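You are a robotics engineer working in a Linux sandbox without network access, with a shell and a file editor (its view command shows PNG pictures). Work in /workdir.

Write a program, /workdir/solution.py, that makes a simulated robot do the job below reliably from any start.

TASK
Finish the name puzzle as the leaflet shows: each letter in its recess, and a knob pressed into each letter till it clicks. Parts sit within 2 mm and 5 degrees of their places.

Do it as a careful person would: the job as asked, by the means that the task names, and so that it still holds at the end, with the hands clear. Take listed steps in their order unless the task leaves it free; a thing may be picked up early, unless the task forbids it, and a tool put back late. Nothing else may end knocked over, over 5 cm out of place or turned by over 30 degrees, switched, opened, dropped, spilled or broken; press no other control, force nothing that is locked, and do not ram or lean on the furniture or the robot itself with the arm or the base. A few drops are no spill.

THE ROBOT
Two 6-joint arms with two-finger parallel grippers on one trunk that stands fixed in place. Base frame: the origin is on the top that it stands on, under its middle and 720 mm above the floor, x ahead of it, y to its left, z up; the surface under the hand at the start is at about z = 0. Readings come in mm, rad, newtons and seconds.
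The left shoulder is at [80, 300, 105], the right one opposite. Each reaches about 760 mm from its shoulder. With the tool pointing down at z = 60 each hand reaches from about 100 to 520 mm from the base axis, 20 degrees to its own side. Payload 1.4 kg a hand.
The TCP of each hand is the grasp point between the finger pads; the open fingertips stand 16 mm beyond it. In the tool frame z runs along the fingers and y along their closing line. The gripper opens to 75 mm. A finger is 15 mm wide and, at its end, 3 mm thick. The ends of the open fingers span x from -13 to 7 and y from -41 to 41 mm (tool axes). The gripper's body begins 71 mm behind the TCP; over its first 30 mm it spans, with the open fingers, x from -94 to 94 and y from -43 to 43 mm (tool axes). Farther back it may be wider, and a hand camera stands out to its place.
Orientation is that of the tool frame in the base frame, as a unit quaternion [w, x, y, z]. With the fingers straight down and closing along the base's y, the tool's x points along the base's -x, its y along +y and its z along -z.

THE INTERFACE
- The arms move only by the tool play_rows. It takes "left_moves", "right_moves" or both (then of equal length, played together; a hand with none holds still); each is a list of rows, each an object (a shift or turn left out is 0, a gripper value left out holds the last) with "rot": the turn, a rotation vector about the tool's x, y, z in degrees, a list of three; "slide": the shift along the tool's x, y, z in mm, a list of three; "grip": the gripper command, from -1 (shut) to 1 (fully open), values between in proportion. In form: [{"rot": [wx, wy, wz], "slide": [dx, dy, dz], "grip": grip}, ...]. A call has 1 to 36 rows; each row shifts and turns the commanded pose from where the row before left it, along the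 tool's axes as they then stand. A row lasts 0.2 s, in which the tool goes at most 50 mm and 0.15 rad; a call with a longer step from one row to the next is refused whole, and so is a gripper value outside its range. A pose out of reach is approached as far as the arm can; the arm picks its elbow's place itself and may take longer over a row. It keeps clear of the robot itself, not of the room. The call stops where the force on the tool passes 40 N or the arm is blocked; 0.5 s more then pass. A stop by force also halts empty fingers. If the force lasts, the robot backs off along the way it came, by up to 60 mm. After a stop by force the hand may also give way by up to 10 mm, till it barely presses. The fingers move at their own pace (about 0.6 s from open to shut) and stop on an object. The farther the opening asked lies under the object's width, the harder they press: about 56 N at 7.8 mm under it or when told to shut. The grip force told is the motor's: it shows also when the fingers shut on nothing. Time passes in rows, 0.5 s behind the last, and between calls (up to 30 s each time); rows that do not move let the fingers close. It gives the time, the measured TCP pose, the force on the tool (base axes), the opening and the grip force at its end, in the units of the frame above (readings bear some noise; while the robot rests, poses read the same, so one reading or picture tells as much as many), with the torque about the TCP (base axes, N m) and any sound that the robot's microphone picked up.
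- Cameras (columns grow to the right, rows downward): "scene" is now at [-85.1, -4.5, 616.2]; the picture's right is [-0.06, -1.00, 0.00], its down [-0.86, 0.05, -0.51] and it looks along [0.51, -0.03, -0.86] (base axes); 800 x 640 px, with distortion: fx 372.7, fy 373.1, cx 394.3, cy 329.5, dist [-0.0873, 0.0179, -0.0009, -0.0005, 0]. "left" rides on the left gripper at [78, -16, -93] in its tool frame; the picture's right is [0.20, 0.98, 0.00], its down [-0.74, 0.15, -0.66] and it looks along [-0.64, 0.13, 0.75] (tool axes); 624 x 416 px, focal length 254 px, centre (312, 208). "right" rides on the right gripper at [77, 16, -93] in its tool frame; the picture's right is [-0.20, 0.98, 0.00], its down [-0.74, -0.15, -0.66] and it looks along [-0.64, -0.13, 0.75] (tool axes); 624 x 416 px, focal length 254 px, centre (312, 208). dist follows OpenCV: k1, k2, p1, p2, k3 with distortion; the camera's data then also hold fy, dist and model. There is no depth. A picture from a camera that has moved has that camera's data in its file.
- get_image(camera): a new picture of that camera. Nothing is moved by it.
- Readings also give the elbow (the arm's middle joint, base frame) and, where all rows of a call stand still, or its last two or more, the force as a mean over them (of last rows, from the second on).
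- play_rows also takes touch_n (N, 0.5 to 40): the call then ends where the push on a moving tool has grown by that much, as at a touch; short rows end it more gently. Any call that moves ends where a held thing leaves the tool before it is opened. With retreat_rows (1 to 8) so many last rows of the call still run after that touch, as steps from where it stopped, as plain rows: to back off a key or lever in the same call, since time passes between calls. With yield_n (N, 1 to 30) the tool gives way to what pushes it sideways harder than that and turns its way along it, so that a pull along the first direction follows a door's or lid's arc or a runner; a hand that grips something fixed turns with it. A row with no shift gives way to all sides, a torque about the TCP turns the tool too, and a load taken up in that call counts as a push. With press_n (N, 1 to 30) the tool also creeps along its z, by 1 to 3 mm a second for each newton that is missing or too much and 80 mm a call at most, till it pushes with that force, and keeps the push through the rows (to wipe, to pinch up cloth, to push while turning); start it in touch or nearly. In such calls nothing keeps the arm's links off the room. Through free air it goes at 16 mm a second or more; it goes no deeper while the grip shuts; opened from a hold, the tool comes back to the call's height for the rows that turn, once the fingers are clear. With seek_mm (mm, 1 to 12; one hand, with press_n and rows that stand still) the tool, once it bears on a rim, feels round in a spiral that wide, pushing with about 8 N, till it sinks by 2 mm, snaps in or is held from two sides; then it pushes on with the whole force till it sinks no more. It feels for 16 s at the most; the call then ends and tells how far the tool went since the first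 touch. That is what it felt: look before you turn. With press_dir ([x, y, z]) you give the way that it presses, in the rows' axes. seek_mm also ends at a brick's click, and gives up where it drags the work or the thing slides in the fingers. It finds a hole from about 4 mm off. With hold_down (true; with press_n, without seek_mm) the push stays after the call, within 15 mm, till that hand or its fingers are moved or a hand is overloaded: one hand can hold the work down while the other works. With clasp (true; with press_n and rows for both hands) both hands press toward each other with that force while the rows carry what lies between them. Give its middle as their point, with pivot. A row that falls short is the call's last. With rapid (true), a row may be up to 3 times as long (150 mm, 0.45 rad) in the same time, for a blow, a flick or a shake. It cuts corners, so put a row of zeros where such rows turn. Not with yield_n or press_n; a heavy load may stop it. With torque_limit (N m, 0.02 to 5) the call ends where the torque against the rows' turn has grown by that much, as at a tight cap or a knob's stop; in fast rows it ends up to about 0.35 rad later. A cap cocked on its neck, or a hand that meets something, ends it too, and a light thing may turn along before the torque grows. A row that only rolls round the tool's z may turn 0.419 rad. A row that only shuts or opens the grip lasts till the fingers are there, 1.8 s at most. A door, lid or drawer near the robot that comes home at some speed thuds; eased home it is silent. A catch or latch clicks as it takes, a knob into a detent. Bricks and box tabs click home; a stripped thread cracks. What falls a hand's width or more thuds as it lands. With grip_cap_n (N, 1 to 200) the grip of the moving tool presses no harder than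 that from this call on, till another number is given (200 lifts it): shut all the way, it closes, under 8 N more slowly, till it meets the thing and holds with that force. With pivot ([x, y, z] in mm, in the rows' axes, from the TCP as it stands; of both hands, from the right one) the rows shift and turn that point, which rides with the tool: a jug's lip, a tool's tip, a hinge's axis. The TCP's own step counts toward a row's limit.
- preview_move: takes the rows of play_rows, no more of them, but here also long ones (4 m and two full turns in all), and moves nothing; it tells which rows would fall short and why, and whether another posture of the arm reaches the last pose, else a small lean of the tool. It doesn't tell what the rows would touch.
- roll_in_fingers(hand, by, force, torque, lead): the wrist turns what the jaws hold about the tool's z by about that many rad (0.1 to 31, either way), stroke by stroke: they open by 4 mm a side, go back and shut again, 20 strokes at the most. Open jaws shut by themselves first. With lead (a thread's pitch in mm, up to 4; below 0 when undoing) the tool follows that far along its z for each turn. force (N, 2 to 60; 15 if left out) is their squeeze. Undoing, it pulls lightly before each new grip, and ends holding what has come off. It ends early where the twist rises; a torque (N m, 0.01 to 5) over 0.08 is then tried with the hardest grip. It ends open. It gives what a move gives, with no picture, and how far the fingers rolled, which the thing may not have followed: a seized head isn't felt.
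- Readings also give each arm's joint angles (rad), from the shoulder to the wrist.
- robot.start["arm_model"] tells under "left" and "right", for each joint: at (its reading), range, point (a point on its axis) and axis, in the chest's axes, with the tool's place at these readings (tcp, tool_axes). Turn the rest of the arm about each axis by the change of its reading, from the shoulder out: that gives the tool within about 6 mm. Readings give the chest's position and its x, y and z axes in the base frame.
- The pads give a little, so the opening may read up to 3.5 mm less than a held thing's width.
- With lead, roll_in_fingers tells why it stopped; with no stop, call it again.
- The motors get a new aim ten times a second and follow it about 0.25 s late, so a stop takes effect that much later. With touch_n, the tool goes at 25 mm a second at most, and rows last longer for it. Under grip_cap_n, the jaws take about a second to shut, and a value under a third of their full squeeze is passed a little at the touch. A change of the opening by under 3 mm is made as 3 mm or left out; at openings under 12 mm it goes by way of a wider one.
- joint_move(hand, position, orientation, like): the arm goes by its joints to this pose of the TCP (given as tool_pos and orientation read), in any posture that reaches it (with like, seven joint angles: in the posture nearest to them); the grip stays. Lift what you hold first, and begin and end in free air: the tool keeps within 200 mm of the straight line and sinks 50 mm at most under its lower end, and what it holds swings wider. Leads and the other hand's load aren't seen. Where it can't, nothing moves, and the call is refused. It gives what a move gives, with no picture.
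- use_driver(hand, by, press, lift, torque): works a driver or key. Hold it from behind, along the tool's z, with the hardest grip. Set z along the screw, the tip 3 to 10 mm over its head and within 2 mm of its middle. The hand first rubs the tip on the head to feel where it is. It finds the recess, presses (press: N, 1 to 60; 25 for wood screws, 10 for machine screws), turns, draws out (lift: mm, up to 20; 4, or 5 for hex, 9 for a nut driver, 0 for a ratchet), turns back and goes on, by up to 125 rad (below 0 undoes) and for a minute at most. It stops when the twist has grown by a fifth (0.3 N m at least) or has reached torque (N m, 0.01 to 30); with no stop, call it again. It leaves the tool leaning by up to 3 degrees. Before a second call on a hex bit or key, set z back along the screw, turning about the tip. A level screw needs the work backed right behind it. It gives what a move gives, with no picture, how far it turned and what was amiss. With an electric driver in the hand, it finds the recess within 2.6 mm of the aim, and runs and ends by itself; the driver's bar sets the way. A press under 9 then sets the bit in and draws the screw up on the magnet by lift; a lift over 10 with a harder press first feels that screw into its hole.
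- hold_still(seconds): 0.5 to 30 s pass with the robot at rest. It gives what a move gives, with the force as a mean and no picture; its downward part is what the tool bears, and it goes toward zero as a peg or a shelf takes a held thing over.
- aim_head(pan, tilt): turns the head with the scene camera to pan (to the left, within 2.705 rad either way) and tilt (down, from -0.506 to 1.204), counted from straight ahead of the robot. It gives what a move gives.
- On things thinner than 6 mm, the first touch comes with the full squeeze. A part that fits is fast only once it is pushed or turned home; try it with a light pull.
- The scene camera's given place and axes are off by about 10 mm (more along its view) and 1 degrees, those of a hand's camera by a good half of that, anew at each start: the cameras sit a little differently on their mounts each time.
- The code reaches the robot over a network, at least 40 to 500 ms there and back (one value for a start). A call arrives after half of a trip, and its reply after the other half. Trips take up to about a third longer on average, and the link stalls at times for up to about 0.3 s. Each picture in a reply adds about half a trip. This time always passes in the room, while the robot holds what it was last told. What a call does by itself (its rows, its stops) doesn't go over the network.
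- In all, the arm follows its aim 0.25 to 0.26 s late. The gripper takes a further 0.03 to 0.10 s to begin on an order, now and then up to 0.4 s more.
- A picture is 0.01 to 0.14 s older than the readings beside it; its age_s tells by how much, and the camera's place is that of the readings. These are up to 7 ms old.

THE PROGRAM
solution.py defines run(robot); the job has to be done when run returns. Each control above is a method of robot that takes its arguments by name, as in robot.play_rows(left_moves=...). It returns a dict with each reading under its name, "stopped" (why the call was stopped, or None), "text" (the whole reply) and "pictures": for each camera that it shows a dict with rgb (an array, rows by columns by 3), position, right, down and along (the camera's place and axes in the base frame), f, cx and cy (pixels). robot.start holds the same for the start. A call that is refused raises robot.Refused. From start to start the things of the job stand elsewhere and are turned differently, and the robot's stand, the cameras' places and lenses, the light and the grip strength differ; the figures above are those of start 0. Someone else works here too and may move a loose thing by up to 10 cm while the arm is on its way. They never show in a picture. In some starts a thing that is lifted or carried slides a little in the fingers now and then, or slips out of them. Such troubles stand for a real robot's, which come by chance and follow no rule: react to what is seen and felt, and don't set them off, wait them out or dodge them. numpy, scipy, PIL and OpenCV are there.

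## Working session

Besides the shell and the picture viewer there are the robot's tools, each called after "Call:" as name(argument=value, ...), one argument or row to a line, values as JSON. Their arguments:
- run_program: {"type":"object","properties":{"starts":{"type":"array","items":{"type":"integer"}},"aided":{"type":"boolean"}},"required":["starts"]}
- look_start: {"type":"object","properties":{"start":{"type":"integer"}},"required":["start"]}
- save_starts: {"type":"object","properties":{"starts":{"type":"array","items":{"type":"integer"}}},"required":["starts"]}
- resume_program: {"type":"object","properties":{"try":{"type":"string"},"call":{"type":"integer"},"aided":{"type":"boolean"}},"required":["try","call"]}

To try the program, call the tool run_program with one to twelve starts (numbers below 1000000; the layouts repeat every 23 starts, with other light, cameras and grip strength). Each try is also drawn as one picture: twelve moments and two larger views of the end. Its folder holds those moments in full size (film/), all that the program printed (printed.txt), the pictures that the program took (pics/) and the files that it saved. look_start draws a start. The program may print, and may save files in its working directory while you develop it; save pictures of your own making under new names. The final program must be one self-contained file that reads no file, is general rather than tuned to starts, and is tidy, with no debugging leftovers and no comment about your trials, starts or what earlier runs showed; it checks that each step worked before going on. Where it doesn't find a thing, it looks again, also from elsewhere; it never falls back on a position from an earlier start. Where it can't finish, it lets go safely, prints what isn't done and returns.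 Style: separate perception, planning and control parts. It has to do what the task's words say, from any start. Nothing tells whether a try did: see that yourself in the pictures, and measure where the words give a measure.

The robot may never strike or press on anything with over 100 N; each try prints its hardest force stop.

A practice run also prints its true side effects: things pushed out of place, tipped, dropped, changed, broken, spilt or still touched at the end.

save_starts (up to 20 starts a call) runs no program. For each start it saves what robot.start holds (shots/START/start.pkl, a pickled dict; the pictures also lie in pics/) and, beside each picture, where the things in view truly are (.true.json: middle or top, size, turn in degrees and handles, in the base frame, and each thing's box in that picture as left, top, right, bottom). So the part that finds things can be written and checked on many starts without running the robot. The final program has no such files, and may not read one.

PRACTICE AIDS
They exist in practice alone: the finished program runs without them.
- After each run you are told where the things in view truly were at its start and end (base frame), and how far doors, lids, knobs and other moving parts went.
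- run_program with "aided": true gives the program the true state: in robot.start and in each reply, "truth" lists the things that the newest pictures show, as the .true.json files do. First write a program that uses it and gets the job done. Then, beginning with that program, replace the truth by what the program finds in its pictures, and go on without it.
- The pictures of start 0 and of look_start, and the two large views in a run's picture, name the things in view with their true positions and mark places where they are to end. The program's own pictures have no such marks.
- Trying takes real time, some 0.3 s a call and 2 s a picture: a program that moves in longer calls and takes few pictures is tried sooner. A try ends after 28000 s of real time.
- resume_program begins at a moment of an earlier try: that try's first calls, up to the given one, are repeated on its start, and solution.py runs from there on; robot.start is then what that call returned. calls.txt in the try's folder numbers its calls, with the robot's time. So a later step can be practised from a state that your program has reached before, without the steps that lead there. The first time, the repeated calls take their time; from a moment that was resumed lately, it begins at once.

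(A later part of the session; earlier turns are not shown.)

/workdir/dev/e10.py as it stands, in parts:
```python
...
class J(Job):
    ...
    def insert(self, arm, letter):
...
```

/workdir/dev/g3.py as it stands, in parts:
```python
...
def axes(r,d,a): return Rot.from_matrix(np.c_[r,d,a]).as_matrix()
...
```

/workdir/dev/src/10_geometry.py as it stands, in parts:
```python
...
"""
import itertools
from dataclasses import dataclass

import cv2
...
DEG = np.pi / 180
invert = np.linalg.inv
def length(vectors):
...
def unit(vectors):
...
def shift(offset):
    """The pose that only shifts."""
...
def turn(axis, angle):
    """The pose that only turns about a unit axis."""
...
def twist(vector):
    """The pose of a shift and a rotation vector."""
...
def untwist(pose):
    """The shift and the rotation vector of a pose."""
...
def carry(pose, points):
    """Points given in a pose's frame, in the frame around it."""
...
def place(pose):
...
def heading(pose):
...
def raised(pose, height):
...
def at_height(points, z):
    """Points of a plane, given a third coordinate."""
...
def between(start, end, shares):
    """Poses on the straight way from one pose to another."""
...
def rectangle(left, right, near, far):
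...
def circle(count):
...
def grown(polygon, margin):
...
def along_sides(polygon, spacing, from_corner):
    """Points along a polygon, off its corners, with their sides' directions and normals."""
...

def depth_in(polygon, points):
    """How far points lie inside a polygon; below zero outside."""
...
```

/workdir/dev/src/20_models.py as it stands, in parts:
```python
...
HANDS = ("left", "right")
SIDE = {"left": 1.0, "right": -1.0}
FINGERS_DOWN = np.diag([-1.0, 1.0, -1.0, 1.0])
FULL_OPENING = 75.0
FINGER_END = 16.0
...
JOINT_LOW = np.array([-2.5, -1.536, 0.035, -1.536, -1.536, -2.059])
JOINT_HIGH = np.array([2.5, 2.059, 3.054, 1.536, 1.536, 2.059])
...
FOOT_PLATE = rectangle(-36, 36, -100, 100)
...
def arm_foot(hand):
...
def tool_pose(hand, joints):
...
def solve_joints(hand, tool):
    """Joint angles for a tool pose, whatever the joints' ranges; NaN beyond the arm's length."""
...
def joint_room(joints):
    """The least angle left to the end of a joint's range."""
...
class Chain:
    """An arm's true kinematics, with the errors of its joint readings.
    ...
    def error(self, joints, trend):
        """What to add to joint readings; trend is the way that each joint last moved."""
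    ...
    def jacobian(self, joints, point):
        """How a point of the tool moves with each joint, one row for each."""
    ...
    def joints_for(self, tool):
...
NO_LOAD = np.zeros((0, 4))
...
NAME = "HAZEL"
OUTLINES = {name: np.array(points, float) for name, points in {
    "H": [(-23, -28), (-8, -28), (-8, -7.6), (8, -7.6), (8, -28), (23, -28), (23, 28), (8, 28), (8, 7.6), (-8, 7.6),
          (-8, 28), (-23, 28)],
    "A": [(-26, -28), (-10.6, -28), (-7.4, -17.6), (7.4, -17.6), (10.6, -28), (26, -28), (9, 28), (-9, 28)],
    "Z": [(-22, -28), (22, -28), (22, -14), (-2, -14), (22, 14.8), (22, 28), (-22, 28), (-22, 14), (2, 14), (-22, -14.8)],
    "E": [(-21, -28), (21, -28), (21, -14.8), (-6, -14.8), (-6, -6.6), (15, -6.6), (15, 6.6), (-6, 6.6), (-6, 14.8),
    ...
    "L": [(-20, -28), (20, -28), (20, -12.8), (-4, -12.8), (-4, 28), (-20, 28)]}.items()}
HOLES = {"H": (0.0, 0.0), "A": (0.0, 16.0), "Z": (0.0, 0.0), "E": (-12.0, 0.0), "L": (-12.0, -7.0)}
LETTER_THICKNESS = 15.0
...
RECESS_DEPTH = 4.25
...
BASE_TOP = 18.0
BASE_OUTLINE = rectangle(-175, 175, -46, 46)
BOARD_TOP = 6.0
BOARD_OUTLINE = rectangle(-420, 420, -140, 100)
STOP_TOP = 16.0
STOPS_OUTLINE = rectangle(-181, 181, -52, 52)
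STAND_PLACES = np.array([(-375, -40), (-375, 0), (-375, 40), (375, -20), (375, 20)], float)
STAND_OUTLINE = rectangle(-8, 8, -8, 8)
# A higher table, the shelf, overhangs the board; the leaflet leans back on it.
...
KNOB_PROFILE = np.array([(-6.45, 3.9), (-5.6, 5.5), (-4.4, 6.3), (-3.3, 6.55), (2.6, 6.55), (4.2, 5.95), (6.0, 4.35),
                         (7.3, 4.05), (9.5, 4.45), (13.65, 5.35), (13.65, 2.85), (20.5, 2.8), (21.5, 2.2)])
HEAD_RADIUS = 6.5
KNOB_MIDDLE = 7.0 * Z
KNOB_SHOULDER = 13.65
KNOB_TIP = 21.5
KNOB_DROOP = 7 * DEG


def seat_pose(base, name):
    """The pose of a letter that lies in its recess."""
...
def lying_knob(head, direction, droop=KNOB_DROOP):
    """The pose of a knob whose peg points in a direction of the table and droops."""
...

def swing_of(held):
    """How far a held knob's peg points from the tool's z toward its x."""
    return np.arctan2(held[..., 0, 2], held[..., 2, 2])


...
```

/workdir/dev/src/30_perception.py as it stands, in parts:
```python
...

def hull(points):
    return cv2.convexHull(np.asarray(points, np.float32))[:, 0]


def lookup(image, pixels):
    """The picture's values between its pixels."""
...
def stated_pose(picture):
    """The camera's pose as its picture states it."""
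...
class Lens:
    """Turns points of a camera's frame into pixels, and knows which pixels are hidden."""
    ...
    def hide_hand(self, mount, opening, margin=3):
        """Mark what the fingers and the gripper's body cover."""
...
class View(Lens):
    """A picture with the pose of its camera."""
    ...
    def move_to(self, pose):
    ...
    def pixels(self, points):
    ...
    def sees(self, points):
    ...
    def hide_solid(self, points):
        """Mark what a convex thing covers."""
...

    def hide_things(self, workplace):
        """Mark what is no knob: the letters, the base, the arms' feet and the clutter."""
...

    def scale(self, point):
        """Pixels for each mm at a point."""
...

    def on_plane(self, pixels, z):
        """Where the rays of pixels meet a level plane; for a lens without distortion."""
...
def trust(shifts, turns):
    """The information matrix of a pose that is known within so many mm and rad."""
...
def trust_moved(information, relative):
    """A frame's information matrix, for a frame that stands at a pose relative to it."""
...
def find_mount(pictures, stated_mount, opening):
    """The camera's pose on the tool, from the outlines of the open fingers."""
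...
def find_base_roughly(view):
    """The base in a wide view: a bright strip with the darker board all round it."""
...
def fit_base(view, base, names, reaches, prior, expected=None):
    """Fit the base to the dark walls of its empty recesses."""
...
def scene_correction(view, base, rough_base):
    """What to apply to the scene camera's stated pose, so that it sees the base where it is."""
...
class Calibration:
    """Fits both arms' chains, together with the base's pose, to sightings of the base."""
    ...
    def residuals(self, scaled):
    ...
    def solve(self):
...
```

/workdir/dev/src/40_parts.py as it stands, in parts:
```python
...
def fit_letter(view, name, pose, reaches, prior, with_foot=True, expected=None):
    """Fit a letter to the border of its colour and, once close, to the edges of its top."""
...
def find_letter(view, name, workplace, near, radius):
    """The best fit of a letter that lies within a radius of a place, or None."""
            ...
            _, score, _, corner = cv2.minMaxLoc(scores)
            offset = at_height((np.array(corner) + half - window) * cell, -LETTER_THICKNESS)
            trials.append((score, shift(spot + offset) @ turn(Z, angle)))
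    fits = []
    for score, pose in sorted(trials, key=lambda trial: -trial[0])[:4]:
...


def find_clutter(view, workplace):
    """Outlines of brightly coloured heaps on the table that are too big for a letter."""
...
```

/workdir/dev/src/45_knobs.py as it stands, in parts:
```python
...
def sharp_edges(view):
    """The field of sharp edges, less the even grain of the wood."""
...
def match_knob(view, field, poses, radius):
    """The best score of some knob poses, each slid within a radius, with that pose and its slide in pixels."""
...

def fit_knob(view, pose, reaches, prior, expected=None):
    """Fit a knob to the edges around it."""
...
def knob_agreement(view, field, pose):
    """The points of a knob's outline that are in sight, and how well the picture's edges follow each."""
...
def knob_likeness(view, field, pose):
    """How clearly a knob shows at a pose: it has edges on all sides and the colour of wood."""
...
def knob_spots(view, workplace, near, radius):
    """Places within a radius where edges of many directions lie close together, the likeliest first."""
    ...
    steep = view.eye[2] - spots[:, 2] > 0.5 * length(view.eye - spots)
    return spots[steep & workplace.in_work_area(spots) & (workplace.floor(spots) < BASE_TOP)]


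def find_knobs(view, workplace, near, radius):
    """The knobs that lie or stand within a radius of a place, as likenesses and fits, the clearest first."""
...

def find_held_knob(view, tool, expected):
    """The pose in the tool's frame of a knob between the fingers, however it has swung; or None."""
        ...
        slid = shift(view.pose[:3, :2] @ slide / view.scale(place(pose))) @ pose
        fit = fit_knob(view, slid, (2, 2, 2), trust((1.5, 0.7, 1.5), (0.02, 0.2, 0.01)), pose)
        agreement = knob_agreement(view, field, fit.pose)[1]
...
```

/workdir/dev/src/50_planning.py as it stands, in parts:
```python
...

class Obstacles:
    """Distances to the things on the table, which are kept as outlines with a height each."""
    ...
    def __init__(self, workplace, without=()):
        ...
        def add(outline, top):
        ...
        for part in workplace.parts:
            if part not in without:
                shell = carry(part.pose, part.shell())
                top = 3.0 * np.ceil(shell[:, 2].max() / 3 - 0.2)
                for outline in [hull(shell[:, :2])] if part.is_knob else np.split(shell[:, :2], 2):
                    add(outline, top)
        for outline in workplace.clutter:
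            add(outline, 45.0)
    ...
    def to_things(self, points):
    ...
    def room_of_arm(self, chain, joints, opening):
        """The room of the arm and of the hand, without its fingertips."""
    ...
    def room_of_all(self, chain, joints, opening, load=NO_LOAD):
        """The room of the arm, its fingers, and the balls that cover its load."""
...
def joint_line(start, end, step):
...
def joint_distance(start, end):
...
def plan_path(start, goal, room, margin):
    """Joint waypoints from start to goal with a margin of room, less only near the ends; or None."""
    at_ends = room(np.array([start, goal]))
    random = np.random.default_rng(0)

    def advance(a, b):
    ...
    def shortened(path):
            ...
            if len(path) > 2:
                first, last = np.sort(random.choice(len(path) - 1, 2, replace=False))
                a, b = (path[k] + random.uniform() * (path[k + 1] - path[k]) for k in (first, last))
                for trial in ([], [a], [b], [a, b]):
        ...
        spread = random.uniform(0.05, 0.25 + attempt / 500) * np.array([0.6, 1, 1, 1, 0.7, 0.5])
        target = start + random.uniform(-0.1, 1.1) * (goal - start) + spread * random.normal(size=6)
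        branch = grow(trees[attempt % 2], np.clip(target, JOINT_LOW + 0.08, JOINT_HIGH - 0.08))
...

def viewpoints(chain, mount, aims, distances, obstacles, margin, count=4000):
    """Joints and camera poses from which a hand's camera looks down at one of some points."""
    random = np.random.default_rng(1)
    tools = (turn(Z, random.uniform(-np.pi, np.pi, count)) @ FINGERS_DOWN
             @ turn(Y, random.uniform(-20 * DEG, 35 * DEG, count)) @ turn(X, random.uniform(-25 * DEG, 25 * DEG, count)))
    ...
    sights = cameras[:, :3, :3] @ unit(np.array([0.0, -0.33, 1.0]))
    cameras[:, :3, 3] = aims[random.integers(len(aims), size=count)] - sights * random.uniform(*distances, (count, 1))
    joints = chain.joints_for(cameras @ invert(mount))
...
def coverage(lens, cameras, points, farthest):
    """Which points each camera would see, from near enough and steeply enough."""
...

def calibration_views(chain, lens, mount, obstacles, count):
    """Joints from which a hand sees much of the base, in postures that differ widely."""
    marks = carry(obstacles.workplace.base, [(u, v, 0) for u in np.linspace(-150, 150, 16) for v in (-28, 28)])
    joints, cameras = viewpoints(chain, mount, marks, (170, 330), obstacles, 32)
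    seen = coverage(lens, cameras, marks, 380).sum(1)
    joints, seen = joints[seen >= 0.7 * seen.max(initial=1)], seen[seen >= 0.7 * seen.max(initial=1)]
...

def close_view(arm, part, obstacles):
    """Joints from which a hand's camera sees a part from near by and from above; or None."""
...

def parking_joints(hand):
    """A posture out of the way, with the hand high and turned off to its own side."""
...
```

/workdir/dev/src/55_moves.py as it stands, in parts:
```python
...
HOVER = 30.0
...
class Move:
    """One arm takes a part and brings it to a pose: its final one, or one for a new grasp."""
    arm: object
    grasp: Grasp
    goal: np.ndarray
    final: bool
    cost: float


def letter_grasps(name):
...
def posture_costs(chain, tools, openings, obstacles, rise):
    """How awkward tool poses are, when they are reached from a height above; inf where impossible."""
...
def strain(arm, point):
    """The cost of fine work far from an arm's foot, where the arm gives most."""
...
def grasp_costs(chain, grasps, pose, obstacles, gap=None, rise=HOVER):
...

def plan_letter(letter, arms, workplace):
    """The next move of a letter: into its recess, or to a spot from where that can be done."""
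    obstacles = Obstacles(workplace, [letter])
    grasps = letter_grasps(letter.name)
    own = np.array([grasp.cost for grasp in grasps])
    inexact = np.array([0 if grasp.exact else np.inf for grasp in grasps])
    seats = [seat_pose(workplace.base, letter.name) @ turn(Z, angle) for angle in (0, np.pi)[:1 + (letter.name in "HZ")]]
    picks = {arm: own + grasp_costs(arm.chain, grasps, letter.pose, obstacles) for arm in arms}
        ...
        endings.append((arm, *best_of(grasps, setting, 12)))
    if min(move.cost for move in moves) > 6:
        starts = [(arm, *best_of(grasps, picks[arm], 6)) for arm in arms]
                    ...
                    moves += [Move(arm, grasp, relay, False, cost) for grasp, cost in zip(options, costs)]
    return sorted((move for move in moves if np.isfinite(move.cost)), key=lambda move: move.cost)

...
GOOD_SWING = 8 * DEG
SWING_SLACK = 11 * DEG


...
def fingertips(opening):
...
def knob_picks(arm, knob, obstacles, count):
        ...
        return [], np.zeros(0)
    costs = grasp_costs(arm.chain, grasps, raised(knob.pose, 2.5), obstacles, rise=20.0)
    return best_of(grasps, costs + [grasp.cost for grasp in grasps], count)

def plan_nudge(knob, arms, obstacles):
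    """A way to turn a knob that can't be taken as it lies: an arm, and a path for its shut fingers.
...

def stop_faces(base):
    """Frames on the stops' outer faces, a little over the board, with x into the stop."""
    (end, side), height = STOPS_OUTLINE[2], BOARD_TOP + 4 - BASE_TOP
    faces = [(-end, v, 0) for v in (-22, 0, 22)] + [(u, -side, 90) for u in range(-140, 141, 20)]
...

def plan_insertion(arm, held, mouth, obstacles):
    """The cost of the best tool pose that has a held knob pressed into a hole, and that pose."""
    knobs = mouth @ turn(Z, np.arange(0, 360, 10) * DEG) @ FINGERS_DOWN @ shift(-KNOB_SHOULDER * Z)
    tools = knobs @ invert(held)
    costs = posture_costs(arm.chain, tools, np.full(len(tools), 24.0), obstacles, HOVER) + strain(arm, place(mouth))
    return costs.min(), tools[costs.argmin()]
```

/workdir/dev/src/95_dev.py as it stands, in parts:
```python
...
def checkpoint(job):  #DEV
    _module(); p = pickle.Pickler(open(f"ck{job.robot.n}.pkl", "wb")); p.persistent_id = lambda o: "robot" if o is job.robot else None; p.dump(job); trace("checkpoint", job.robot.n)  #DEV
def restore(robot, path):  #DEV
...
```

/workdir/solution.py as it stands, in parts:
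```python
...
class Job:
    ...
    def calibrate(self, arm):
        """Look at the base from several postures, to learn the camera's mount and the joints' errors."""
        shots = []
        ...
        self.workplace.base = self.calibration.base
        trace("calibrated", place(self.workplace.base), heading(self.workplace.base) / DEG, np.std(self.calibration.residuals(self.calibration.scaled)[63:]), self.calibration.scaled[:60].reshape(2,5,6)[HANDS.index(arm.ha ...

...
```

```bash
cd /workdir; cp -r dev/src dev/src_bak1; python - <<'E'
import re
def edit(p, *pairs):
    s=open(p).read()
    for a,b in pairs:
        assert s.count(a)==1,(p,a,s.count(a))
        s=s.replace(a,b)
    open(p,'w').write(s)
def cut(p, start, end, new):
    s=open(p).read(); a=s.index(start); b=s.index(end,a) if end else len(s)
    open(p,'w').write(s[:a]+new+s[b:])

edit('dev/src/10_geometry.py',("import itertools\nfrom dataclasses","import itertools\nfrom collections import Counter\nfrom dataclasses"))
p='dev/src/20_models.py'
edit(p,('HOLES = {"H": (0.0, 0.0), "A": (0.0, 16.0), "Z": (0.0, 0.0), "E": (-12.0, 0.0), "L": (-12.0, -7.0)}','HOLES = {"H": (0.0, 0.0), "A": (0.0, 15.1), "Z": (0.0, 0.0), "E": (-11.0, 0.0), "L": (-12.0, -8.4)}'),
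 ("[(-375, -40), (-375, 0), (-375, 40), (375, -20), (375, 20)]","[(-375, -50), (-375, -5), (-375, 40), (375, -25), (375, 20)]"),
 ("STAND_OUTLINE = rectangle(-8, 8, -8, 8)","STAND_OUTLINE = rectangle(-9, 9, -9, 9)"),
 ("KNOB_DROOP = 7 * DEG\n","KNOB_DROOP = 7 * DEG\nPEG_LENGTH = KNOB_TIP - KNOB_SHOULDER\n"))
cut(p,"def swing_of",None,'''def standing_knob(mouth):
    """The pose of a knob that stands in a hole, from the pose of the hole's mouth."""
    return mouth @ FINGERS_DOWN @ shift(-KNOB_SHOULDER * Z)


def swing_of(held):
    """How far a held knob's peg points from the tool's z toward its x."""
    return np.arctan2(held[..., 0, 2], held[..., 2, 2])


@dataclass(eq=False)
class Knob:
    """A knob, and how clearly it was last seen."""
    pose: np.ndarray
    clarity: float = 1.0
    name = "knob"
    shell = np.vstack([at_height(circle(12) * radius, z) for z, radius in KNOB_PROFILE])
    balls = np.array([(0, 0, 0, 6.5), (0, 0, 10.5, 5), (0, 0, 18.5, 3)], float)

    @property
    def middle(self):
        return carry(self.pose, KNOB_MIDDLE)

    def solids(self):
        """Outlines on the table, each with the heights of its bottom and its top."""
        shell = carry(self.pose, self.shell)
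        return [(hull(shell[:, :2]), shell[:, 2].min(), shell[:, 2].max())]


@dataclass(eq=False)
class Letter:
    """A letter; it has no pose while its place is unknown."""
    name: str
    pose: np.ndarray = None
    clarity: float = 0.0
    seated: bool = False
    has_knob: bool = False

    @property
    def middle(self):
        return carry(self.pose, LETTER_THICKNESS / 2 * Z)

    @property
    def mouth(self):
        return self.pose @ shift([*HOLES[self.name], LETTER_THICKNESS])

    @property
    def shell(self):
        return np.vstack([at_height(OUTLINES[self.name], z) for z in (0, LETTER_THICKNESS)])

    @property
    def balls(self):
        points = along_sides(grown(OUTLINES[self.name], -2), 10, 0)[0]
        return np.c_[at_height(points, 2.0), np.full(len(points), 2.0)]

    def solids(self):
        shell = carry(self.pose, self.shell)
        own = [(face[:, :2], shell[:, 2].min(), shell[:, 2].max()) for face in np.split(shell, 2)]
        return own + (Knob(standing_knob(self.mouth)).solids() if self.has_knob else [])


class Workplace:
    """What is known of the table: the base, the letters, the loose knobs, and other things that lie about."""

    def __init__(self, base):
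        self.base = base
        self.letters = {name: Letter(name) for name in NAME}
        self.knobs = []
        self.clutter = []

    @property
    def parts(self):
        return [letter for letter in self.letters.values() if letter.pose is not None] + self.knobs

    @property
    def stands(self):
        """The mouths of the holes in the stands that are meant for the knobs."""
        return self.base @ shift(at_height(STAND_PLACES, STOP_TOP - BASE_TOP))

    def forget(self, part):
        if part in self.knobs:
            self.knobs.remove(part)
        elif isinstance(part, Letter):
            part.pose, part.clarity, part.seated = None, 0.0, False

    def is_all_known(self):
        letters = self.letters.values()
        knobs = sum(letter.has_knob for letter in letters) + sum(knob.clarity > 0.5 for knob in self.knobs)
        return all(letter.pose is not None for letter in letters) and knobs >= len(NAME)

    def on_table(self, outline):
        """An outline of the base's frame in the table's coordinates."""
        return carry(self.base, at_height(outline, 0))[..., :2]

    def floor(self, points, margin=0.0):
        """The height of what lies under points: the table, the board, a stop or the base."""
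        local = carry(invert(self.base), at_height(points, BASE_TOP))[..., :2]
        levels = ((BOARD_OUTLINE, BOARD_TOP), (STOPS_OUTLINE, STOP_TOP), (BASE_OUTLINE, BASE_TOP))
        return np.max([top * np.all((local > outline[0] - margin) & (local < outline[2] + margin), axis=-1)
                       for outline, top in levels], axis=0)

    def in_work_area(self, points):
        local = carry(invert(self.base), points)
        return (np.abs(local[..., 0]) < 600) & (local[..., 1] > -290) & (local[..., 1] < 190)


''')
# hull moves to geometry
edit('dev/src/30_perception.py',('''def hull(points):
    return cv2.convexHull(np.asarray(points, np.float32))[:, 0]


''',''))
edit('dev/src/10_geometry.py',('def depth_in(','''def hull(points):
    return cv2.convexHull(np.asarray(points, np.float32))[:, 0]


def depth_in('''))
cut('dev/src/30_perception.py',"    def hide_things","    def scale",'''    def hide_knobs(self, workplace):
        """Mark the knobs that stand in letters."""
        for letter in workplace.letters.values():
            if letter.has_knob and letter.pose is not None:
                self.hide_solid(carry(standing_knob(letter.mouth), Knob.shell))

    def hide_things(self, workplace, base_too=True):
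        """Mark what is no loose knob: letters, stands, the arms' feet, clutter and, unless told not to, the base."""
        self.hide_knobs(workplace)
        for letter in workplace.letters.values():
            if letter.pose is not None and (base_too or not letter.seated):
                self.hide_solid(carry(letter.pose, letter.shell))
        outlines = [workplace.on_table(stand + STAND_OUTLINE) for stand in STAND_PLACES]
        outlines += [arm_foot(hand)[:2] + FOOT_PLATE for hand in HANDS] + workplace.clutter
        if base_too:
            outlines += [workplace.on_table(rectangle(u, u + 45, -48, 48)) for u in np.linspace(-177, 132, 8)]
        for outline in outlines:
            self.hide_solid(np.vstack([at_height(outline, BOARD_TOP), at_height(outline, STOP_TOP)]))

''')
p='dev/src/40_parts.py'
edit(p,('''            offset = at_height((np.array(corner) + half - window) * cell, -LETTER_THICKNESS)
            trials.append((score, shift(spot + offset) @ turn(Z, angle)))
''','''            top = spot + at_height((np.array(corner) + half - window) * cell, 0)
            top += (view.eye - top) * (workplace.floor(top) - BOARD_TOP) / (view.eye - top)[2]
            trials.append((score, shift(top - LETTER_THICKNESS * Z) @ turn(Z, angle)))
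'''),
('def find_clutter','''def height_in_recess(view, name, base):
    """How far a letter's highest corner stands over its place in the recess; inf if it isn't seen there."""
    seat = seat_pose(base, name)
    fit = fit_letter(view, name, seat, (6, 4, 3, 2, 2), trust(3, 0.05), with_foot=False)
    corners = at_height(OUTLINES[name], LETTER_THICKNESS)
    misses = carry(fit.pose, corners) - carry(seat, corners)
    trace("   recess", name, fit.support, fit.count, D(invert(seat) @ fit.pose), misses[:, 2].max(), length(misses[:, :2]).max())  #DEV
    return misses[:, 2].max() if fit.support > 0.6 and fit.count >= 35 and length(misses[:, :2]).max() < 4.5 else np.inf


def find_held_letter(view, name, tool, expected):
    """The pose in the tool's frame of a letter between the fingers, which may have slid; or None."""
    fits = []
    for reaches, turns in (((7, 5, 3, 2, 2), (0.015, 0.06, 0.015)), ((14, 10, 7, 5, 3, 2, 2), (0.08, 0.25, 0.1))):
        prior = trust_moved(trust((reaches[0] / 2, 0.6, reaches[0] / 3), turns), expected)
        fits.append(fit_letter(view, name, tool @ expected, reaches, prior))
        trace("      held", fits[-1].support, fits[-1].count, D(expected @ invert(tool @ expected) @ fits[-1].pose @ invert(expected)))  #DEV
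    fit = fits[int(fits[1].count > 1.15 * fits[0].count)]
    return invert(tool) @ fit.pose if fit.support > 0.4 and fit.count >= 25 else None


def find_clutter'''))
p='dev/src/45_knobs.py'
edit(p,("return spots[steep & workplace.in_work_area(spots) & (workplace.floor(spots) < BASE_TOP)]","return spots[steep & workplace.in_work_area(spots)]"))
cut(p,"def find_knobs","def find_held_knob",'''def settled(view, pose, workplace):
    """A lying knob's pose, moved along the lines of sight till it rests on the floor, where that is even."""
    ends = carry(pose, np.outer([0, KNOB_SHOULDER], Z))
    floors = np.r_[workplace.floor(ends, -2), workplace.floor(ends, 2)]
    if np.ptp(floors) > 0:
        return pose
    head, shoulder = view.on_plane(view.pixels(ends), floors[0] + HEAD_RADIUS - [0, KNOB_SHOULDER * np.sin(KNOB_DROOP)])
    return lying_knob(head, np.arctan2(*(shoulder - head)[1::-1]))


def find_standing_knob(view, field, mouth):
    """The knob that stands in a hole; its clarity is low if there is none."""
    pose = standing_knob(mouth)
    if not view.sees(carry(pose, Knob.shell)).all():
        return Knob(pose, 0.0)
    slide = match_knob(view, field, pose[None], 5)[2]
    ends = view.on_plane(view.pixels(place(pose)) + np.array([0 * slide, slide]), pose[2, 3])
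    fit = fit_knob(view, shift(ends[1] - ends[0]) @ pose, (2, 2), trust((3, 3, 0.7), 0.01))
    return Knob(fit.pose, knob_likeness(view, field, fit.pose))


def find_knobs(view, workplace, near, radius, on_base=False):
    """The loose knobs that stand in the stands, or lie within a radius of a place."""
    field, found = sharp_edges(view), []
    standing = [find_standing_knob(view, field, mouth) for mouth in workplace.stands]
    if any(knob.clarity for knob in standing): trace("   stands", np.array([knob.clarity for knob in standing]))  #DEV
    kept = [knob for knob in standing if knob.clarity > 0.5]
    for knob in kept:
        view.hide_solid(carry(knob.pose, knob.shell))
    view.hide_things(workplace, base_too=not on_base)
    field = sharp_edges(view)
    for spot in knob_spots(view, workplace, near, radius)[:40 if on_base else 16]:
        middle = view.on_plane(view.pixels(spot), workplace.floor(spot) + HEAD_RADIUS - 0.8)
        score, pose, slide = match_knob(view, field, lying_knob(middle, np.arange(0, 360, 12) * DEG) @ shift(-KNOB_MIDDLE), 17)
        if score > 0.3:
            ends = view.on_plane(view.pixels(middle) + np.array([0 * slide, slide]), middle[2])
            fit = fit_knob(view, shift(ends[1] - ends[0]) @ pose, (3, 2, 2), trust((3, 5, 5), (0.3, 0.15, 0.01)))
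            found.append(Knob(settled(view, fit.pose, workplace), knob_likeness(view, field, fit.pose)))
    for knob in sorted(found, key=lambda knob: -knob.clarity):
        if knob.clarity > 0.39 and all(length(knob.middle - other.middle) > 14 for other in kept):
            kept.append(knob)
    return kept


''')
edit(p,("trust((1.5, 0.7, 1.5), (0.02, 0.2, 0.01)), pose)","prior, pose)"),
 ("        fit = fit_knob(view, slid, (2, 2, 2), prior","        prior = trust_moved(trust((1.8, 0.7, 0.8), 1), invert(tool) @ pose) + trust(100, (0.08, 0.2, 0.01))\n        fit = fit_knob(view, slid, (2, 2, 2), prior"))
edit(p,("prior = trust_moved(trust((1.8, 0.7, 0.8), 1), invert(tool) @ pose)","prior = trust_moved(trust((1.8, 0.7, 0.8), 1), turn(Y, swing_of(invert(tool) @ pose)))"))
p='dev/src/50_planning.py'
edit(p,('''            if part not in without:
                shell = carry(part.pose, part.shell())
                top = 3.0 * np.ceil(shell[:, 2].max() / 3 - 0.2)
                for outline in [hull(shell[:, :2])] if part.is_knob else np.split(shell[:, :2], 2):
                    add(outline, top)
''','''            for outline, _, top in [] if part in without else part.solids():
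                add(outline, 3.0 * np.ceil(top / 3 - 0.2))
'''),
("def viewpoints(chain, mount, aims, distances, obstacles, margin, count=4000):","def viewpoints(arm, aims, distances, obstacles, margin, count):"),
("    random = np.random.default_rng(1)\n    tools","    chain, mount, random = arm.chain, arm.camera_on_tool, RANDOM\n    tools"),
("    random = np.random.default_rng(0)\n","    random = RANDOM\n"),
("class Obstacles:","RANDOM = np.random.default_rng(0)\n\n\nclass Obstacles:"),
("def calibration_views(chain, lens, mount, obstacles, count):","def calibration_views(arm, obstacles, count):"),
("viewpoints(chain, mount, marks, (170, 330), obstacles, 32)","viewpoints(arm, marks, (170, 330), obstacles, 32, 4000)"),
("seen = coverage(lens, cameras, marks, 380)","seen = coverage(arm.lens, cameras, marks, 380)"))
s=open(p).read(); s=s.replace("chain, mount, random = arm.chain, arm.camera_on_tool, RANDOM","chain, mount = arm.chain, arm.camera_on_tool").replace("    random = RANDOM\n","").replace("random.uniform","RANDOM.uniform").replace("random.choice","RANDOM.choice").replace("random.normal","RANDOM.normal").replace("random.integers","RANDOM.integers"); open(p,'w').write(s)
cut(p,"def close_view","def parking_joints",'''def close_view(arms, part, obstacles):
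    """The first of some arms that can see a part from near by and from above, with its joints; or None."""
    points = part.middle + 1.5 * (carry(part.pose, part.shell) - part.middle)
    for farthest, arm in itertools.product((220, 330), arms):
        joints, cameras = viewpoints(arm, part.middle[None], (140, farthest), obstacles, 16, 2500)
        keep = coverage(arm.lens, cameras, points, farthest + 70).all(axis=1)
        sights = place(cameras) - part.middle
        costs = length(sights) / 100 - 3 * unit(sights)[:, 2] + 0.5 * np.abs(joints[:, 5]) + RANDOM.uniform(0, 0.5, len(joints))
        if keep.any():
            return arm, joints[keep][costs[keep].argmin()]
    return None


def survey_cells(workplace, margin):
    """Points that cover the board, and the table within a margin of it."""
    (left, near), (right, far) = BOARD_OUTLINE[0] - margin, BOARD_OUTLINE[2] + [margin, 10]
    cells = carry(workplace.base, [(u, v, -6) for u in np.arange(left, right + 1, 20) for v in np.arange(far, near - 1, -20)])
    return cells[np.all([length(cells - arm_foot(hand)) > 85 for hand in HANDS + ("trunk",)], axis=0)]


def survey_views(arms, cells, obstacles):
    """Few views that show all the cells: each is an arm, its joints, and the middle of the cells that it adds."""
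    options, seen = [], []
    for arm in arms:
        joints, cameras = viewpoints(arm, cells, (170, 290), obstacles, 20, 6000)
        options += [(arm, posture) for posture in joints]
        seen.append(coverage(arm.lens, cameras, cells, 310))
    seen, chosen = np.vstack(seen), []
    while seen.sum(1).max(initial=0) > 1:
        best = seen.sum(1).argmax()
        chosen.append((*options[best], cells[seen[best]].mean(axis=0)))
        cells, seen = cells[~seen[best]], seen[:, ~seen[best]]
    return chosen


''')
edit(p,('''for hand in HANDS + ("trunk",)], axis=0)]''','''for hand in HANDS], axis=0) & (length(cells) > 85)]'''))
p='dev/src/55_moves.py'
edit(p,('''    """One arm takes a part and brings it to a pose: its final one, or one for a new grasp."""''','''    """One arm takes a part and brings it to its final place, or to one for a new grasp."""'''),
("    goal: np.ndarray\n    final: bool\n    cost: float\n","    goal: np.ndarray  # a letter's pose at the end\n    final: bool\n    cost: float\n"),
("def plan_letter(letter, arms, workplace):\n    \"\"\"The next move of a letter: into its recess, or to a spot from where that can be done.\"\"\"\n    obstacles = Obstacles(workplace, [letter])\n",
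 "def letter_pick_cost(arm, letter, obstacles):\n    grasps = letter_grasps(letter.name)\n    return (grasp_costs(arm.chain, grasps, letter.pose, obstacles) + [grasp.cost for grasp in grasps]).min()\n\n\n"
 "def plan_letter(letter, arms, obstacles):\n    \"\"\"The possible moves of a letter: into its recess, or to a spot from where that can be done.\"\"\"\n"),
("seats = [seat_pose(workplace.base,","seats = [seat_pose(obstacles.workplace.base,"),
("    return sorted((move for move in moves if np.isfinite(move.cost)), key=lambda move: move.cost)","    return [move for move in moves if np.isfinite(move.cost)]"),
("    if min(move.cost for move in moves) > 6:","    if min(move.cost for move in moves) > 5:"),
("SWING_SLACK = 11 * DEG\n","SWING_SLACK = 10 * DEG\nGOOD_HOLD = shift([0, 0, 11.5]) @ turn(Y, GOOD_SWING)\nLOW_HOVER = 20.0\n\n\ndef is_in_line(held):\n    return abs(swing_of(held) - GOOD_SWING) < SWING_SLACK\n"),
("obstacles, rise=20.0)","obstacles, rise=LOW_HOVER)"),
("(end, side), height = STOPS_OUTLINE[2], BOARD_TOP + 4 - BASE_TOP","(end, side), height = STOPS_OUTLINE[2], BOARD_TOP + 3.5 - BASE_TOP"))
cut(p,"def plan_nudge","def stop_faces",'''def knob_pick_cost(arm, knob, obstacles):
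    return knob_picks(arm, knob, obstacles, 1)[1].min(initial=np.inf)


''')
cut(p,"def plan_insertion",None,'''def plan_insertion(arm, held, mouth, obstacles):
    """The cost of the best tool pose that has a held knob pressed into a hole, and that pose."""
    tools = standing_knob(mouth @ turn(Z, np.arange(0, 360, 10) * DEG)) @ invert(held)
    costs = posture_costs(arm.chain, tools, np.full(len(tools), 26.0), obstacles, HOVER) + strain(arm, place(mouth))
    return costs.min(), tools[costs.argmin()]


def plan_knob(knob, mouth, arms, obstacles, count):
    """The best few moves of a knob for each arm: on to a hole, or to a spot for a better grasp."""
    endings = {arm: plan_insertion(arm, GOOD_HOLD, mouth, obstacles)[0] for arm in arms}
    relay, moves = 6 + min(endings.values()), []
    for arm in arms:
        for grasp, cost in zip(*knob_picks(arm, knob, obstacles, count)):
            held = invert(grasp.tool)
            onward = endings[arm] if grasp.exact else np.inf
            if onward < relay and not is_in_line(held):
                onward += plan_pivot(arm, held, obstacles)[0] + 1.5 * (swing_of(held) < 0)
            moves.append(Move(arm, grasp, None, onward < relay, cost + min(onward, relay)))
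    return moves


def plan_laying(arm, obstacles):
    """The tool pose at which a held part lies on the board at a free spot; or None."""
    if isinstance(arm.part, Knob):
        tilt = np.copysign(np.pi / 2 - KNOB_DROOP, swing_of(arm.held)) - swing_of(arm.held)
    else:
        tilt = -swing_of(arm.held @ FINGERS_DOWN)
    turns = attitudes(np.arange(0, 360, 30) * DEG, [tilt, np.clip(tilt, -25 * DEG, 20 * DEG)], [0])
    shell = carry(arm.held, arm.part.shell)
    lowest = carry(turns, np.vstack([shell, fingertips(arm.opening)]))[..., 2].min(axis=1)
    turns = shift(-at_height(carry(turns, shell.mean(axis=0)), lowest)) @ turns
    askew = np.abs(np.arcsin(turns[:, 2, 0]) + tilt)
    best = (np.inf, None)
    for rank, spot in enumerate(free_spots(obstacles, 34)):
        tools = shift(spot) @ turns
        costs = posture_costs(arm.chain, raised(tools, 3), np.full(len(tools), arm.opening + 10), obstacles, HOVER)
        costs += 8 * askew + 0.3 * rank + RANDOM.uniform(0, 0.5)
        best = min(best, (costs.min(), tools[costs.argmin()]), key=lambda option: option[0])
    return best[1]


def plan_push(part, arms, obstacles, pick_cost):
    """For a part that can't be taken as it lies: an arm, and where its shut fingers begin and end a push; or None."""
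    floor = obstacles.workplace.floor
    balls, radii = carry(part.pose, part.balls[:, :3]), part.balls[:, 3]
    centre = np.average(balls, axis=0, weights=radii ** 3)
    turns = attitudes(np.arange(0, 360, 15) * DEG, np.array([0, -15, -30]) * DEG, np.array([0, -20, 20, -32, 32, -42, 42]) * DEG)
    best = (np.inf, None)
    for way in at_height(circle(12), 0):
        in_lane = np.abs((balls - centre) @ np.cross(Z, way)) < radii + 6
        touch = centre - way * (3 + ((centre - balls) @ way + radii)[in_lane].max())
        for distance in (14, 28, 50):
            passing = at_height(balls, part.middle[2]) + np.multiply.outer(np.linspace(0.4, 1, 4) * distance, way)[:, None]
            if (obstacles.to_things(passing) < radii - 2).any() or floor(passing).max() > floor(balls).max():
                break
            pushed = replace(part, pose=shift(distance * way + (floor(centre + distance * way) - floor(centre)) * Z) @ part.pose)
            onward = min(pick_cost(arm, pushed, obstacles) for arm in arms) + distance / 25 + RANDOM.uniform(0, 0.5)
            if onward >= best[0]:
                continue
            stroke = touch + np.outer([-7, distance / 2, distance], way)
            tools = shift(stroke[:, None]) @ turns @ shift([-1.2, 0, -FINGER_END])
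            tips = carry(tools, fingertips(0))
            tools = shift(np.outer((floor(tips, 1.5) - tips[..., 2]).max(axis=(0, 2)) + 2, Z)) @ tools
            for arm in arms:
                costs = posture_costs(arm.chain, tools.reshape(-1, 4, 4), np.zeros(3 * len(turns)), obstacles, LOW_HOVER)
                costs = costs.reshape(3, -1).mean(axis=0) + 3 * (1 + turns[:, 2, 2]) + 2 * np.abs(turns[:, :3, 0] @ way) + onward
                if costs.min() < best[0]:
                    best = (costs.min(), (arm, *tools[[0, 2], costs.argmin()]))
    return best[1]


''')
edit('dev/src/10_geometry.py',("from dataclasses import dataclass","from dataclasses import dataclass, replace"))
E
cat > dev/src/70_control.py <<'E'
# ======================================================================================
# Control
# ======================================================================================

FIRM_GRIP, LIGHT_GRIP = 50.0, 4.0


class Setback(Exception):
    """A step did not go as planned; what is known has to be checked before another try."""


def require(condition, trouble):
    if not condition:
        raise Setback(trouble)


class Arm:
    """One arm with its hand camera.  Its poses are the true ones, by the calibration."""
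    # How far each joint comes to rest behind its command, and its stiffness in N mm per rad.
    FRICTION_LAG = np.array([4.0, 11.0, 10.0, 9.0, 8.0, 7.0]) * 1e-3
    STIFFNESS = np.array([80.0, 80.0, 80.0, 15.0, 12.0, 12.0]) * 1e3

    def __init__(self, robot, hand):
        self.robot, self.hand, self.chain = robot, hand, Chain(hand)
        self.snaps = 0
        self.note(robot.start)
        self.direction = np.zeros(6)
        self.lose_command()
        picture = robot.start["pictures"][hand]
        self.stated_mount = invert(tool_pose(hand, self.readings)) @ stated_pose(picture)
        self.camera_on_tool = self.stated_mount
        self.lens = Lens(picture)
        self.lens.hide_hand(self.stated_mount, FULL_OPENING, 20)
        self.part = self.held = None  # what the fingers hold, and its pose in the tool's frame

    # ---- state

    def note(self, reply):
        angles, side = reply[self.hand + "_joint angles"], SIDE[self.hand]
        pose = tool_pose(self.hand, np.array([-side * angles[0], angles[1], angles[3], angles[4],
                                              side * (angles[5] - np.pi / 2), side * angles[6]]))
        pose[:3, 3] = reply[self.hand + "_tool_pos"]  # it is read more finely than the joints
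        self.readings = solve_joints(self.hand, pose)
        self.opening = reply[self.hand + "_gripper_width"]
        self.snaps += any(sound in str(reply.get("heard")) for sound in ("snap", "click"))
        self.reply = reply  #DEV
        if reply.get("heard"): trace("HEARD", reply["heard"])  #DEV

    @property
    def trend(self):
        return np.tanh((self.command - self.readings) / 0.004)

    @property
    def joints(self):
        return self.readings + self.chain.error(self.readings, self.trend)

    @property
    def tool(self):
        return self.chain.tool(self.joints)

    @property
    def load(self):
        """Balls that cover what the fingers hold, in the tool's frame."""
        return NO_LOAD if self.part is None else np.c_[carry(self.held, self.part.balls[:, :3]), self.part.balls[:, 3]]

    def picture(self):
        picture = self.robot.get_image(camera=self.hand)["pictures"][self.hand]
        self.readings = solve_joints(self.hand, stated_pose(picture) @ invert(self.stated_mount))
        return picture

    def look(self, margin=3):
        """A new view, in which the hand is marked as hidden with a margin in pixels."""
        picture = self.picture()
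        view = View(picture, self.tool @ self.camera_on_tool)
        view.hide_hand(self.camera_on_tool, self.opening, margin)
        trace_view(self, picture, view)  #DEV
        return view

    # ---- commands

    def play(self, rows, **options):
        """Play rows, all of which have to come through."""
        try:
            reply = self.robot.play_rows(**{self.hand + "_moves": rows}, **options)
        except self.robot.Refused as refusal:
            raise Setback(f"a move was refused: {refusal}") from None
        self.note(reply)
        if reply["stopped"] or any("out of reach" in key for key in reply):
            trace("STOPPED", reply["text"][:900])  #DEV
            self.lose_command()
            raise Setback(f"the {self.hand} arm was stopped: {reply['stopped'] or 'out of reach'}")

    def send(self, commands):
        """Give the joints commands, one a row."""
        poses = tool_pose(self.hand, np.vstack([self.command, commands]))
        rows = [{"slide": step[:3].tolist(), "rot": (step[3:] / DEG).tolist()} for step in untwist(invert(poses[:-1]) @ poses[1:])]
        for first in range(0, len(rows), 36):
            self.play(rows[first:first + 36])
            self.command = commands[min(first + 36, len(rows)) - 1]
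        trace_play(self, len(rows))  #DEV

    def lose_command(self):
        self.command, self.command_known = self.readings, False
        self.droop = np.zeros(6)

    def regain_command(self):
        """After a stop the commanded pose is only roughly known; set it anew where the hand is."""
        if not self.command_known:
            pose = tool_pose(self.hand, self.readings)
            x, y, z, w = Rotation.from_matrix(pose[:3, :3]).as_quat().tolist()
            self.command = self.readings
            try:
                self.note(self.robot.joint_move(hand=self.hand, position=place(pose).tolist(), orientation=[w, x, y, z]))
                self.command_known = True
            except self.robot.Refused:  # the rough command has to do till the hand is in free air
                trace("REFUSED joint_move")  #DEV
                pass

    def grip(self, opening, force=200.0):
        """Open to a width, or shut with a force."""
        if opening < 1 or abs(opening - self.opening) > 1.5:
            self.play([{"grip": float(np.clip(2 * opening / FULL_OPENING - 1, -1, 1))}, {}, {}], grip_cap_n=force)

    def let_go(self, gap):
        """Open the fingers by a gap on each side."""
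        self.part = self.held = None
        self.grip(self.opening + 2 + 2 * gap)

    # ---- quick moves, good to some mm

    def move(self, path):
        """Take the true joints along a path, one posture a row.

        The commands lead each joint by its friction and by the droop that the last move showed.
        """
        self.regain_command()
        commands, reached = [], self.joints
        for joints in path:
            moving = np.abs(joints - reached) > 0.0005
            self.direction = np.where(moving, np.sign(joints - reached), self.direction)
            reached = np.where(moving, joints, reached)
            lead = self.droop + self.FRICTION_LAG * self.direction
            commands.append(reached - self.chain.error(reached, np.tanh(lead / 0.004)) + lead)
        self.send(commands + commands[-1:])
        self.droop = np.clip(self.command - self.readings - self.FRICTION_LAG * self.direction, -0.03, 0.03)

    def travel(self, waypoints):
        """Go through true joint angles, easing into and out of each."""
        path = []
        for start, end in zip(waypoints, waypoints[1:]):
            poses = tool_pose(self.hand, np.linspace(start, end, 21))
            steps = untwist(invert(poses[:-1]) @ poses[1:])
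            count = int(20 * max(length(steps[:, :3]).max() / 26, length(steps[:, 3:]).max() / 0.085)) + 2
            shares = np.linspace(0, 1, count + 1)[1:]
            path += [start + (end - start) * (share - 0.4 * np.sin(2 * np.pi * share) / (2 * np.pi)) for share in shares]
        self.droop = np.zeros(6)
        self.move(path)

    def slide(self, goal, step=10.0):
        """Take the tool straight to a pose, so many mm a row."""
        way = untwist(invert(self.tool) @ goal)
        count = int(max(length(way[:3]) / step, length(way[3:]) / 0.06)) + 1
        path = self.chain.joints_for(between(self.tool, goal, np.linspace(0, 1, count + 1)[1:]))
        require(joint_room(path).min() > -0.06, f"a pose is beyond the {self.hand} arm's reach")
        self.move(np.clip(path, JOINT_LOW + 0.01, JOINT_HIGH - 0.01))

    def rise(self, height):
        self.slide(raised(self.tool, height))

    # ---- fine moves, led by the readings

    def miss(self, goal, point):
        """How far a point of the tool is from where a goal pose has it, in the base's axes."""
        return carry(goal, point) - carry(self.tool, point)

    def steer(self, aim, point, onward):
        """One step of a slow loop that draws the tool to an aim, and moves it on to the next one."""
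        frame = shift(point)
        miss = untwist(invert(self.tool @ frame) @ aim @ frame)
        step = frame @ twist(np.r_[np.clip(0.7 * miss[:3], -2.5, 2.5), np.clip(0.5 * miss[3:], -0.01, 0.01)]) @ invert(frame)
        command = solve_joints(self.hand, tool_pose(self.hand, self.command) @ step @ invert(aim) @ onward)
        require(joint_room(command) > 0, f"a pose is beyond the {self.hand} arm's reach")
        self.send(joint_line(self.command, command, 0.05)[1:])

    def guide(self, path, point):
        """Take the tool closely along a path of poses."""
        for aim, onward in zip(path, path[1:]):
            self.steer(aim, point, onward)
            trace("      guide", self.miss(onward, point), D(invert(self.tool) @ onward)[3:])  #DEV

    def lower(self, goal, point, tolerance, step=1.0, clear=0.0):
        """Come down on a pose till something is in the way, and tell the height that is left.

        Near the height at which the way is no longer clear, the tool goes on only while in line.
        """
        lead = 0.0
        for _ in range(int(-self.miss(goal, point)[2] / step) + 22):
            miss = self.miss(goal, point)
            height, off = -miss[2], length(miss[:2]) / (tolerance + max(-miss[2] - clear - 4, 0) / 5)
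            trace("      lower", lead, miss, untwist(invert(self.tool) @ goal)[3:] / DEG)  #DEV
            if lead > 9 or (height < 0.8 and (off < 1 or clear > 0)):
                break
            drop = min(step, max(0.7, height / 2)) * np.clip(2 - off, 0, 1) * (height > 0.8)
            self.steer(raised(goal, height), point, raised(goal, height - drop))
            lead = max(lead + drop - height - self.miss(goal, point)[2], 0)
        return -self.miss(goal, point)[2]

    def press(self, point, force, snaps):
        """Press down at a point of the tool ever harder, up to a force, till more than so many snaps were heard.

        Each joint is led by what its share of the force bends it.  The force is taken off again.
        """
        command, start = self.command, self.tool
        for _ in np.arange(0, force, 3.0):
            if self.snaps > snaps or length(self.miss(start, point)) > 10:
                break
            lead = -3.0 * self.chain.jacobian(self.joints, point)[:, 2] / self.STIFFNESS
            self.send(joint_line(self.command, self.command + lead, 0.01)[1:])
            trace("      press", self.miss(start, point), self.reply[self.hand + "_contact_force"])  #DEV
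        self.send(joint_line(self.command, command, 0.02)[1:])


class Body:
    """Both arms and the head, moving about a work place."""

    def __init__(self, robot):
        self.robot = robot
        self.arms = [Arm(robot, hand) for hand in HANDS]
        self.workplace = None

    def obstacles(self, *without):
        """All that is on the table, but for some parts and what the hands hold."""
        return Obstacles(self.workplace, [*without, *(arm.part for arm in self.arms)])

    def nearest_arms(self, point):
        """The arms, the one that works best at a point first."""
        return sorted(self.arms, key=lambda arm: abs(length(arm_foot(arm.hand) - point) - 260))

    def travel(self, arm, joints, margin):
        require(joint_room(joints) > 0, f"a pose is beyond the {arm.hand} arm's reach")
        obstacles = self.obstacles()
        waypoints = plan_path(arm.joints, joints, lambda path: obstacles.room_of_all(arm.chain, path, arm.opening, arm.load), margin)
        require(waypoints, f"the {arm.hand} arm has no free path")
        arm.travel(waypoints)

    def park(self, arm):
        if joint_distance(arm.joints, parking_joints(arm.hand)) > 0.15:
            self.travel(arm, parking_joints(arm.hand), 20)

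    def go(self, arm, joints, margin=14.0):
        """Take an arm somewhere, with the other one out of its way."""
        for other in self.arms:
            if other is not arm:
                self.park(other)
        self.travel(arm, joints, margin)

    def hover(self, arm, tool, height):
        self.go(arm, arm.chain.joints_for(raised(tool, height)))

    def overview(self, pan):
        """The scene camera's view of the table in a direction."""
        self.robot.aim_head(pan=float(pan), tilt=1.02)
        picture = self.robot.get_image(camera="scene")["pictures"]["scene"]
        view = View(picture, stated_pose(picture))
        trace_view(None, picture, view)  #DEV
        return view


E
cat > dev/src/80_job.py <<'E'
# ======================================================================================
# The job: looking about
# ======================================================================================


class Scout:
    """Moves the cameras about, and keeps what is known of the work place up to date."""

    def __init__(self, body):
        self.body = body
        self.knobs_on_base = False  # whether a knob may have come to lie on the base

    @property
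    def workplace(self):
        return self.body.workplace

    def get_bearings(self):
        """Find the base, calibrate both arms on it, and look for the parts."""
        for arm in self.body.arms:
            arm.travel([arm.joints, parking_joints(arm.hand)])
        overview, rough = self.find_base()
        self.body.workplace = Workplace(rough)
        self.workplace.clutter = find_clutter(overview, self.workplace)
        calibration = Calibration([arm.chain for arm in self.body.arms], rough)
        for arm in self.body.nearest_arms(place(rough)):
            self.calibrate(arm, calibration)
        overview.move_to(scene_correction(overview, self.workplace.base, rough) @ overview.pose)
        self.note_letters(overview, place(rough), 540)
        self.search(self.body.nearest_arms(place(rough))[1].tool[:3, 3], 60)

    def find_base(self):
        """A wide view with the base near its middle, and the base's rough pose."""
        aims = [0.1, -0.3, 0.5, 0.3, -0.1]
        for _ in range(len(aims)):
            pan = aims.pop(0)
            overview = self.body.overview(pan)
            base = find_base_roughly(overview)
            if base is not None:
                aims.insert(0, np.arctan2(base[1, 3], base[0, 3] + 100))
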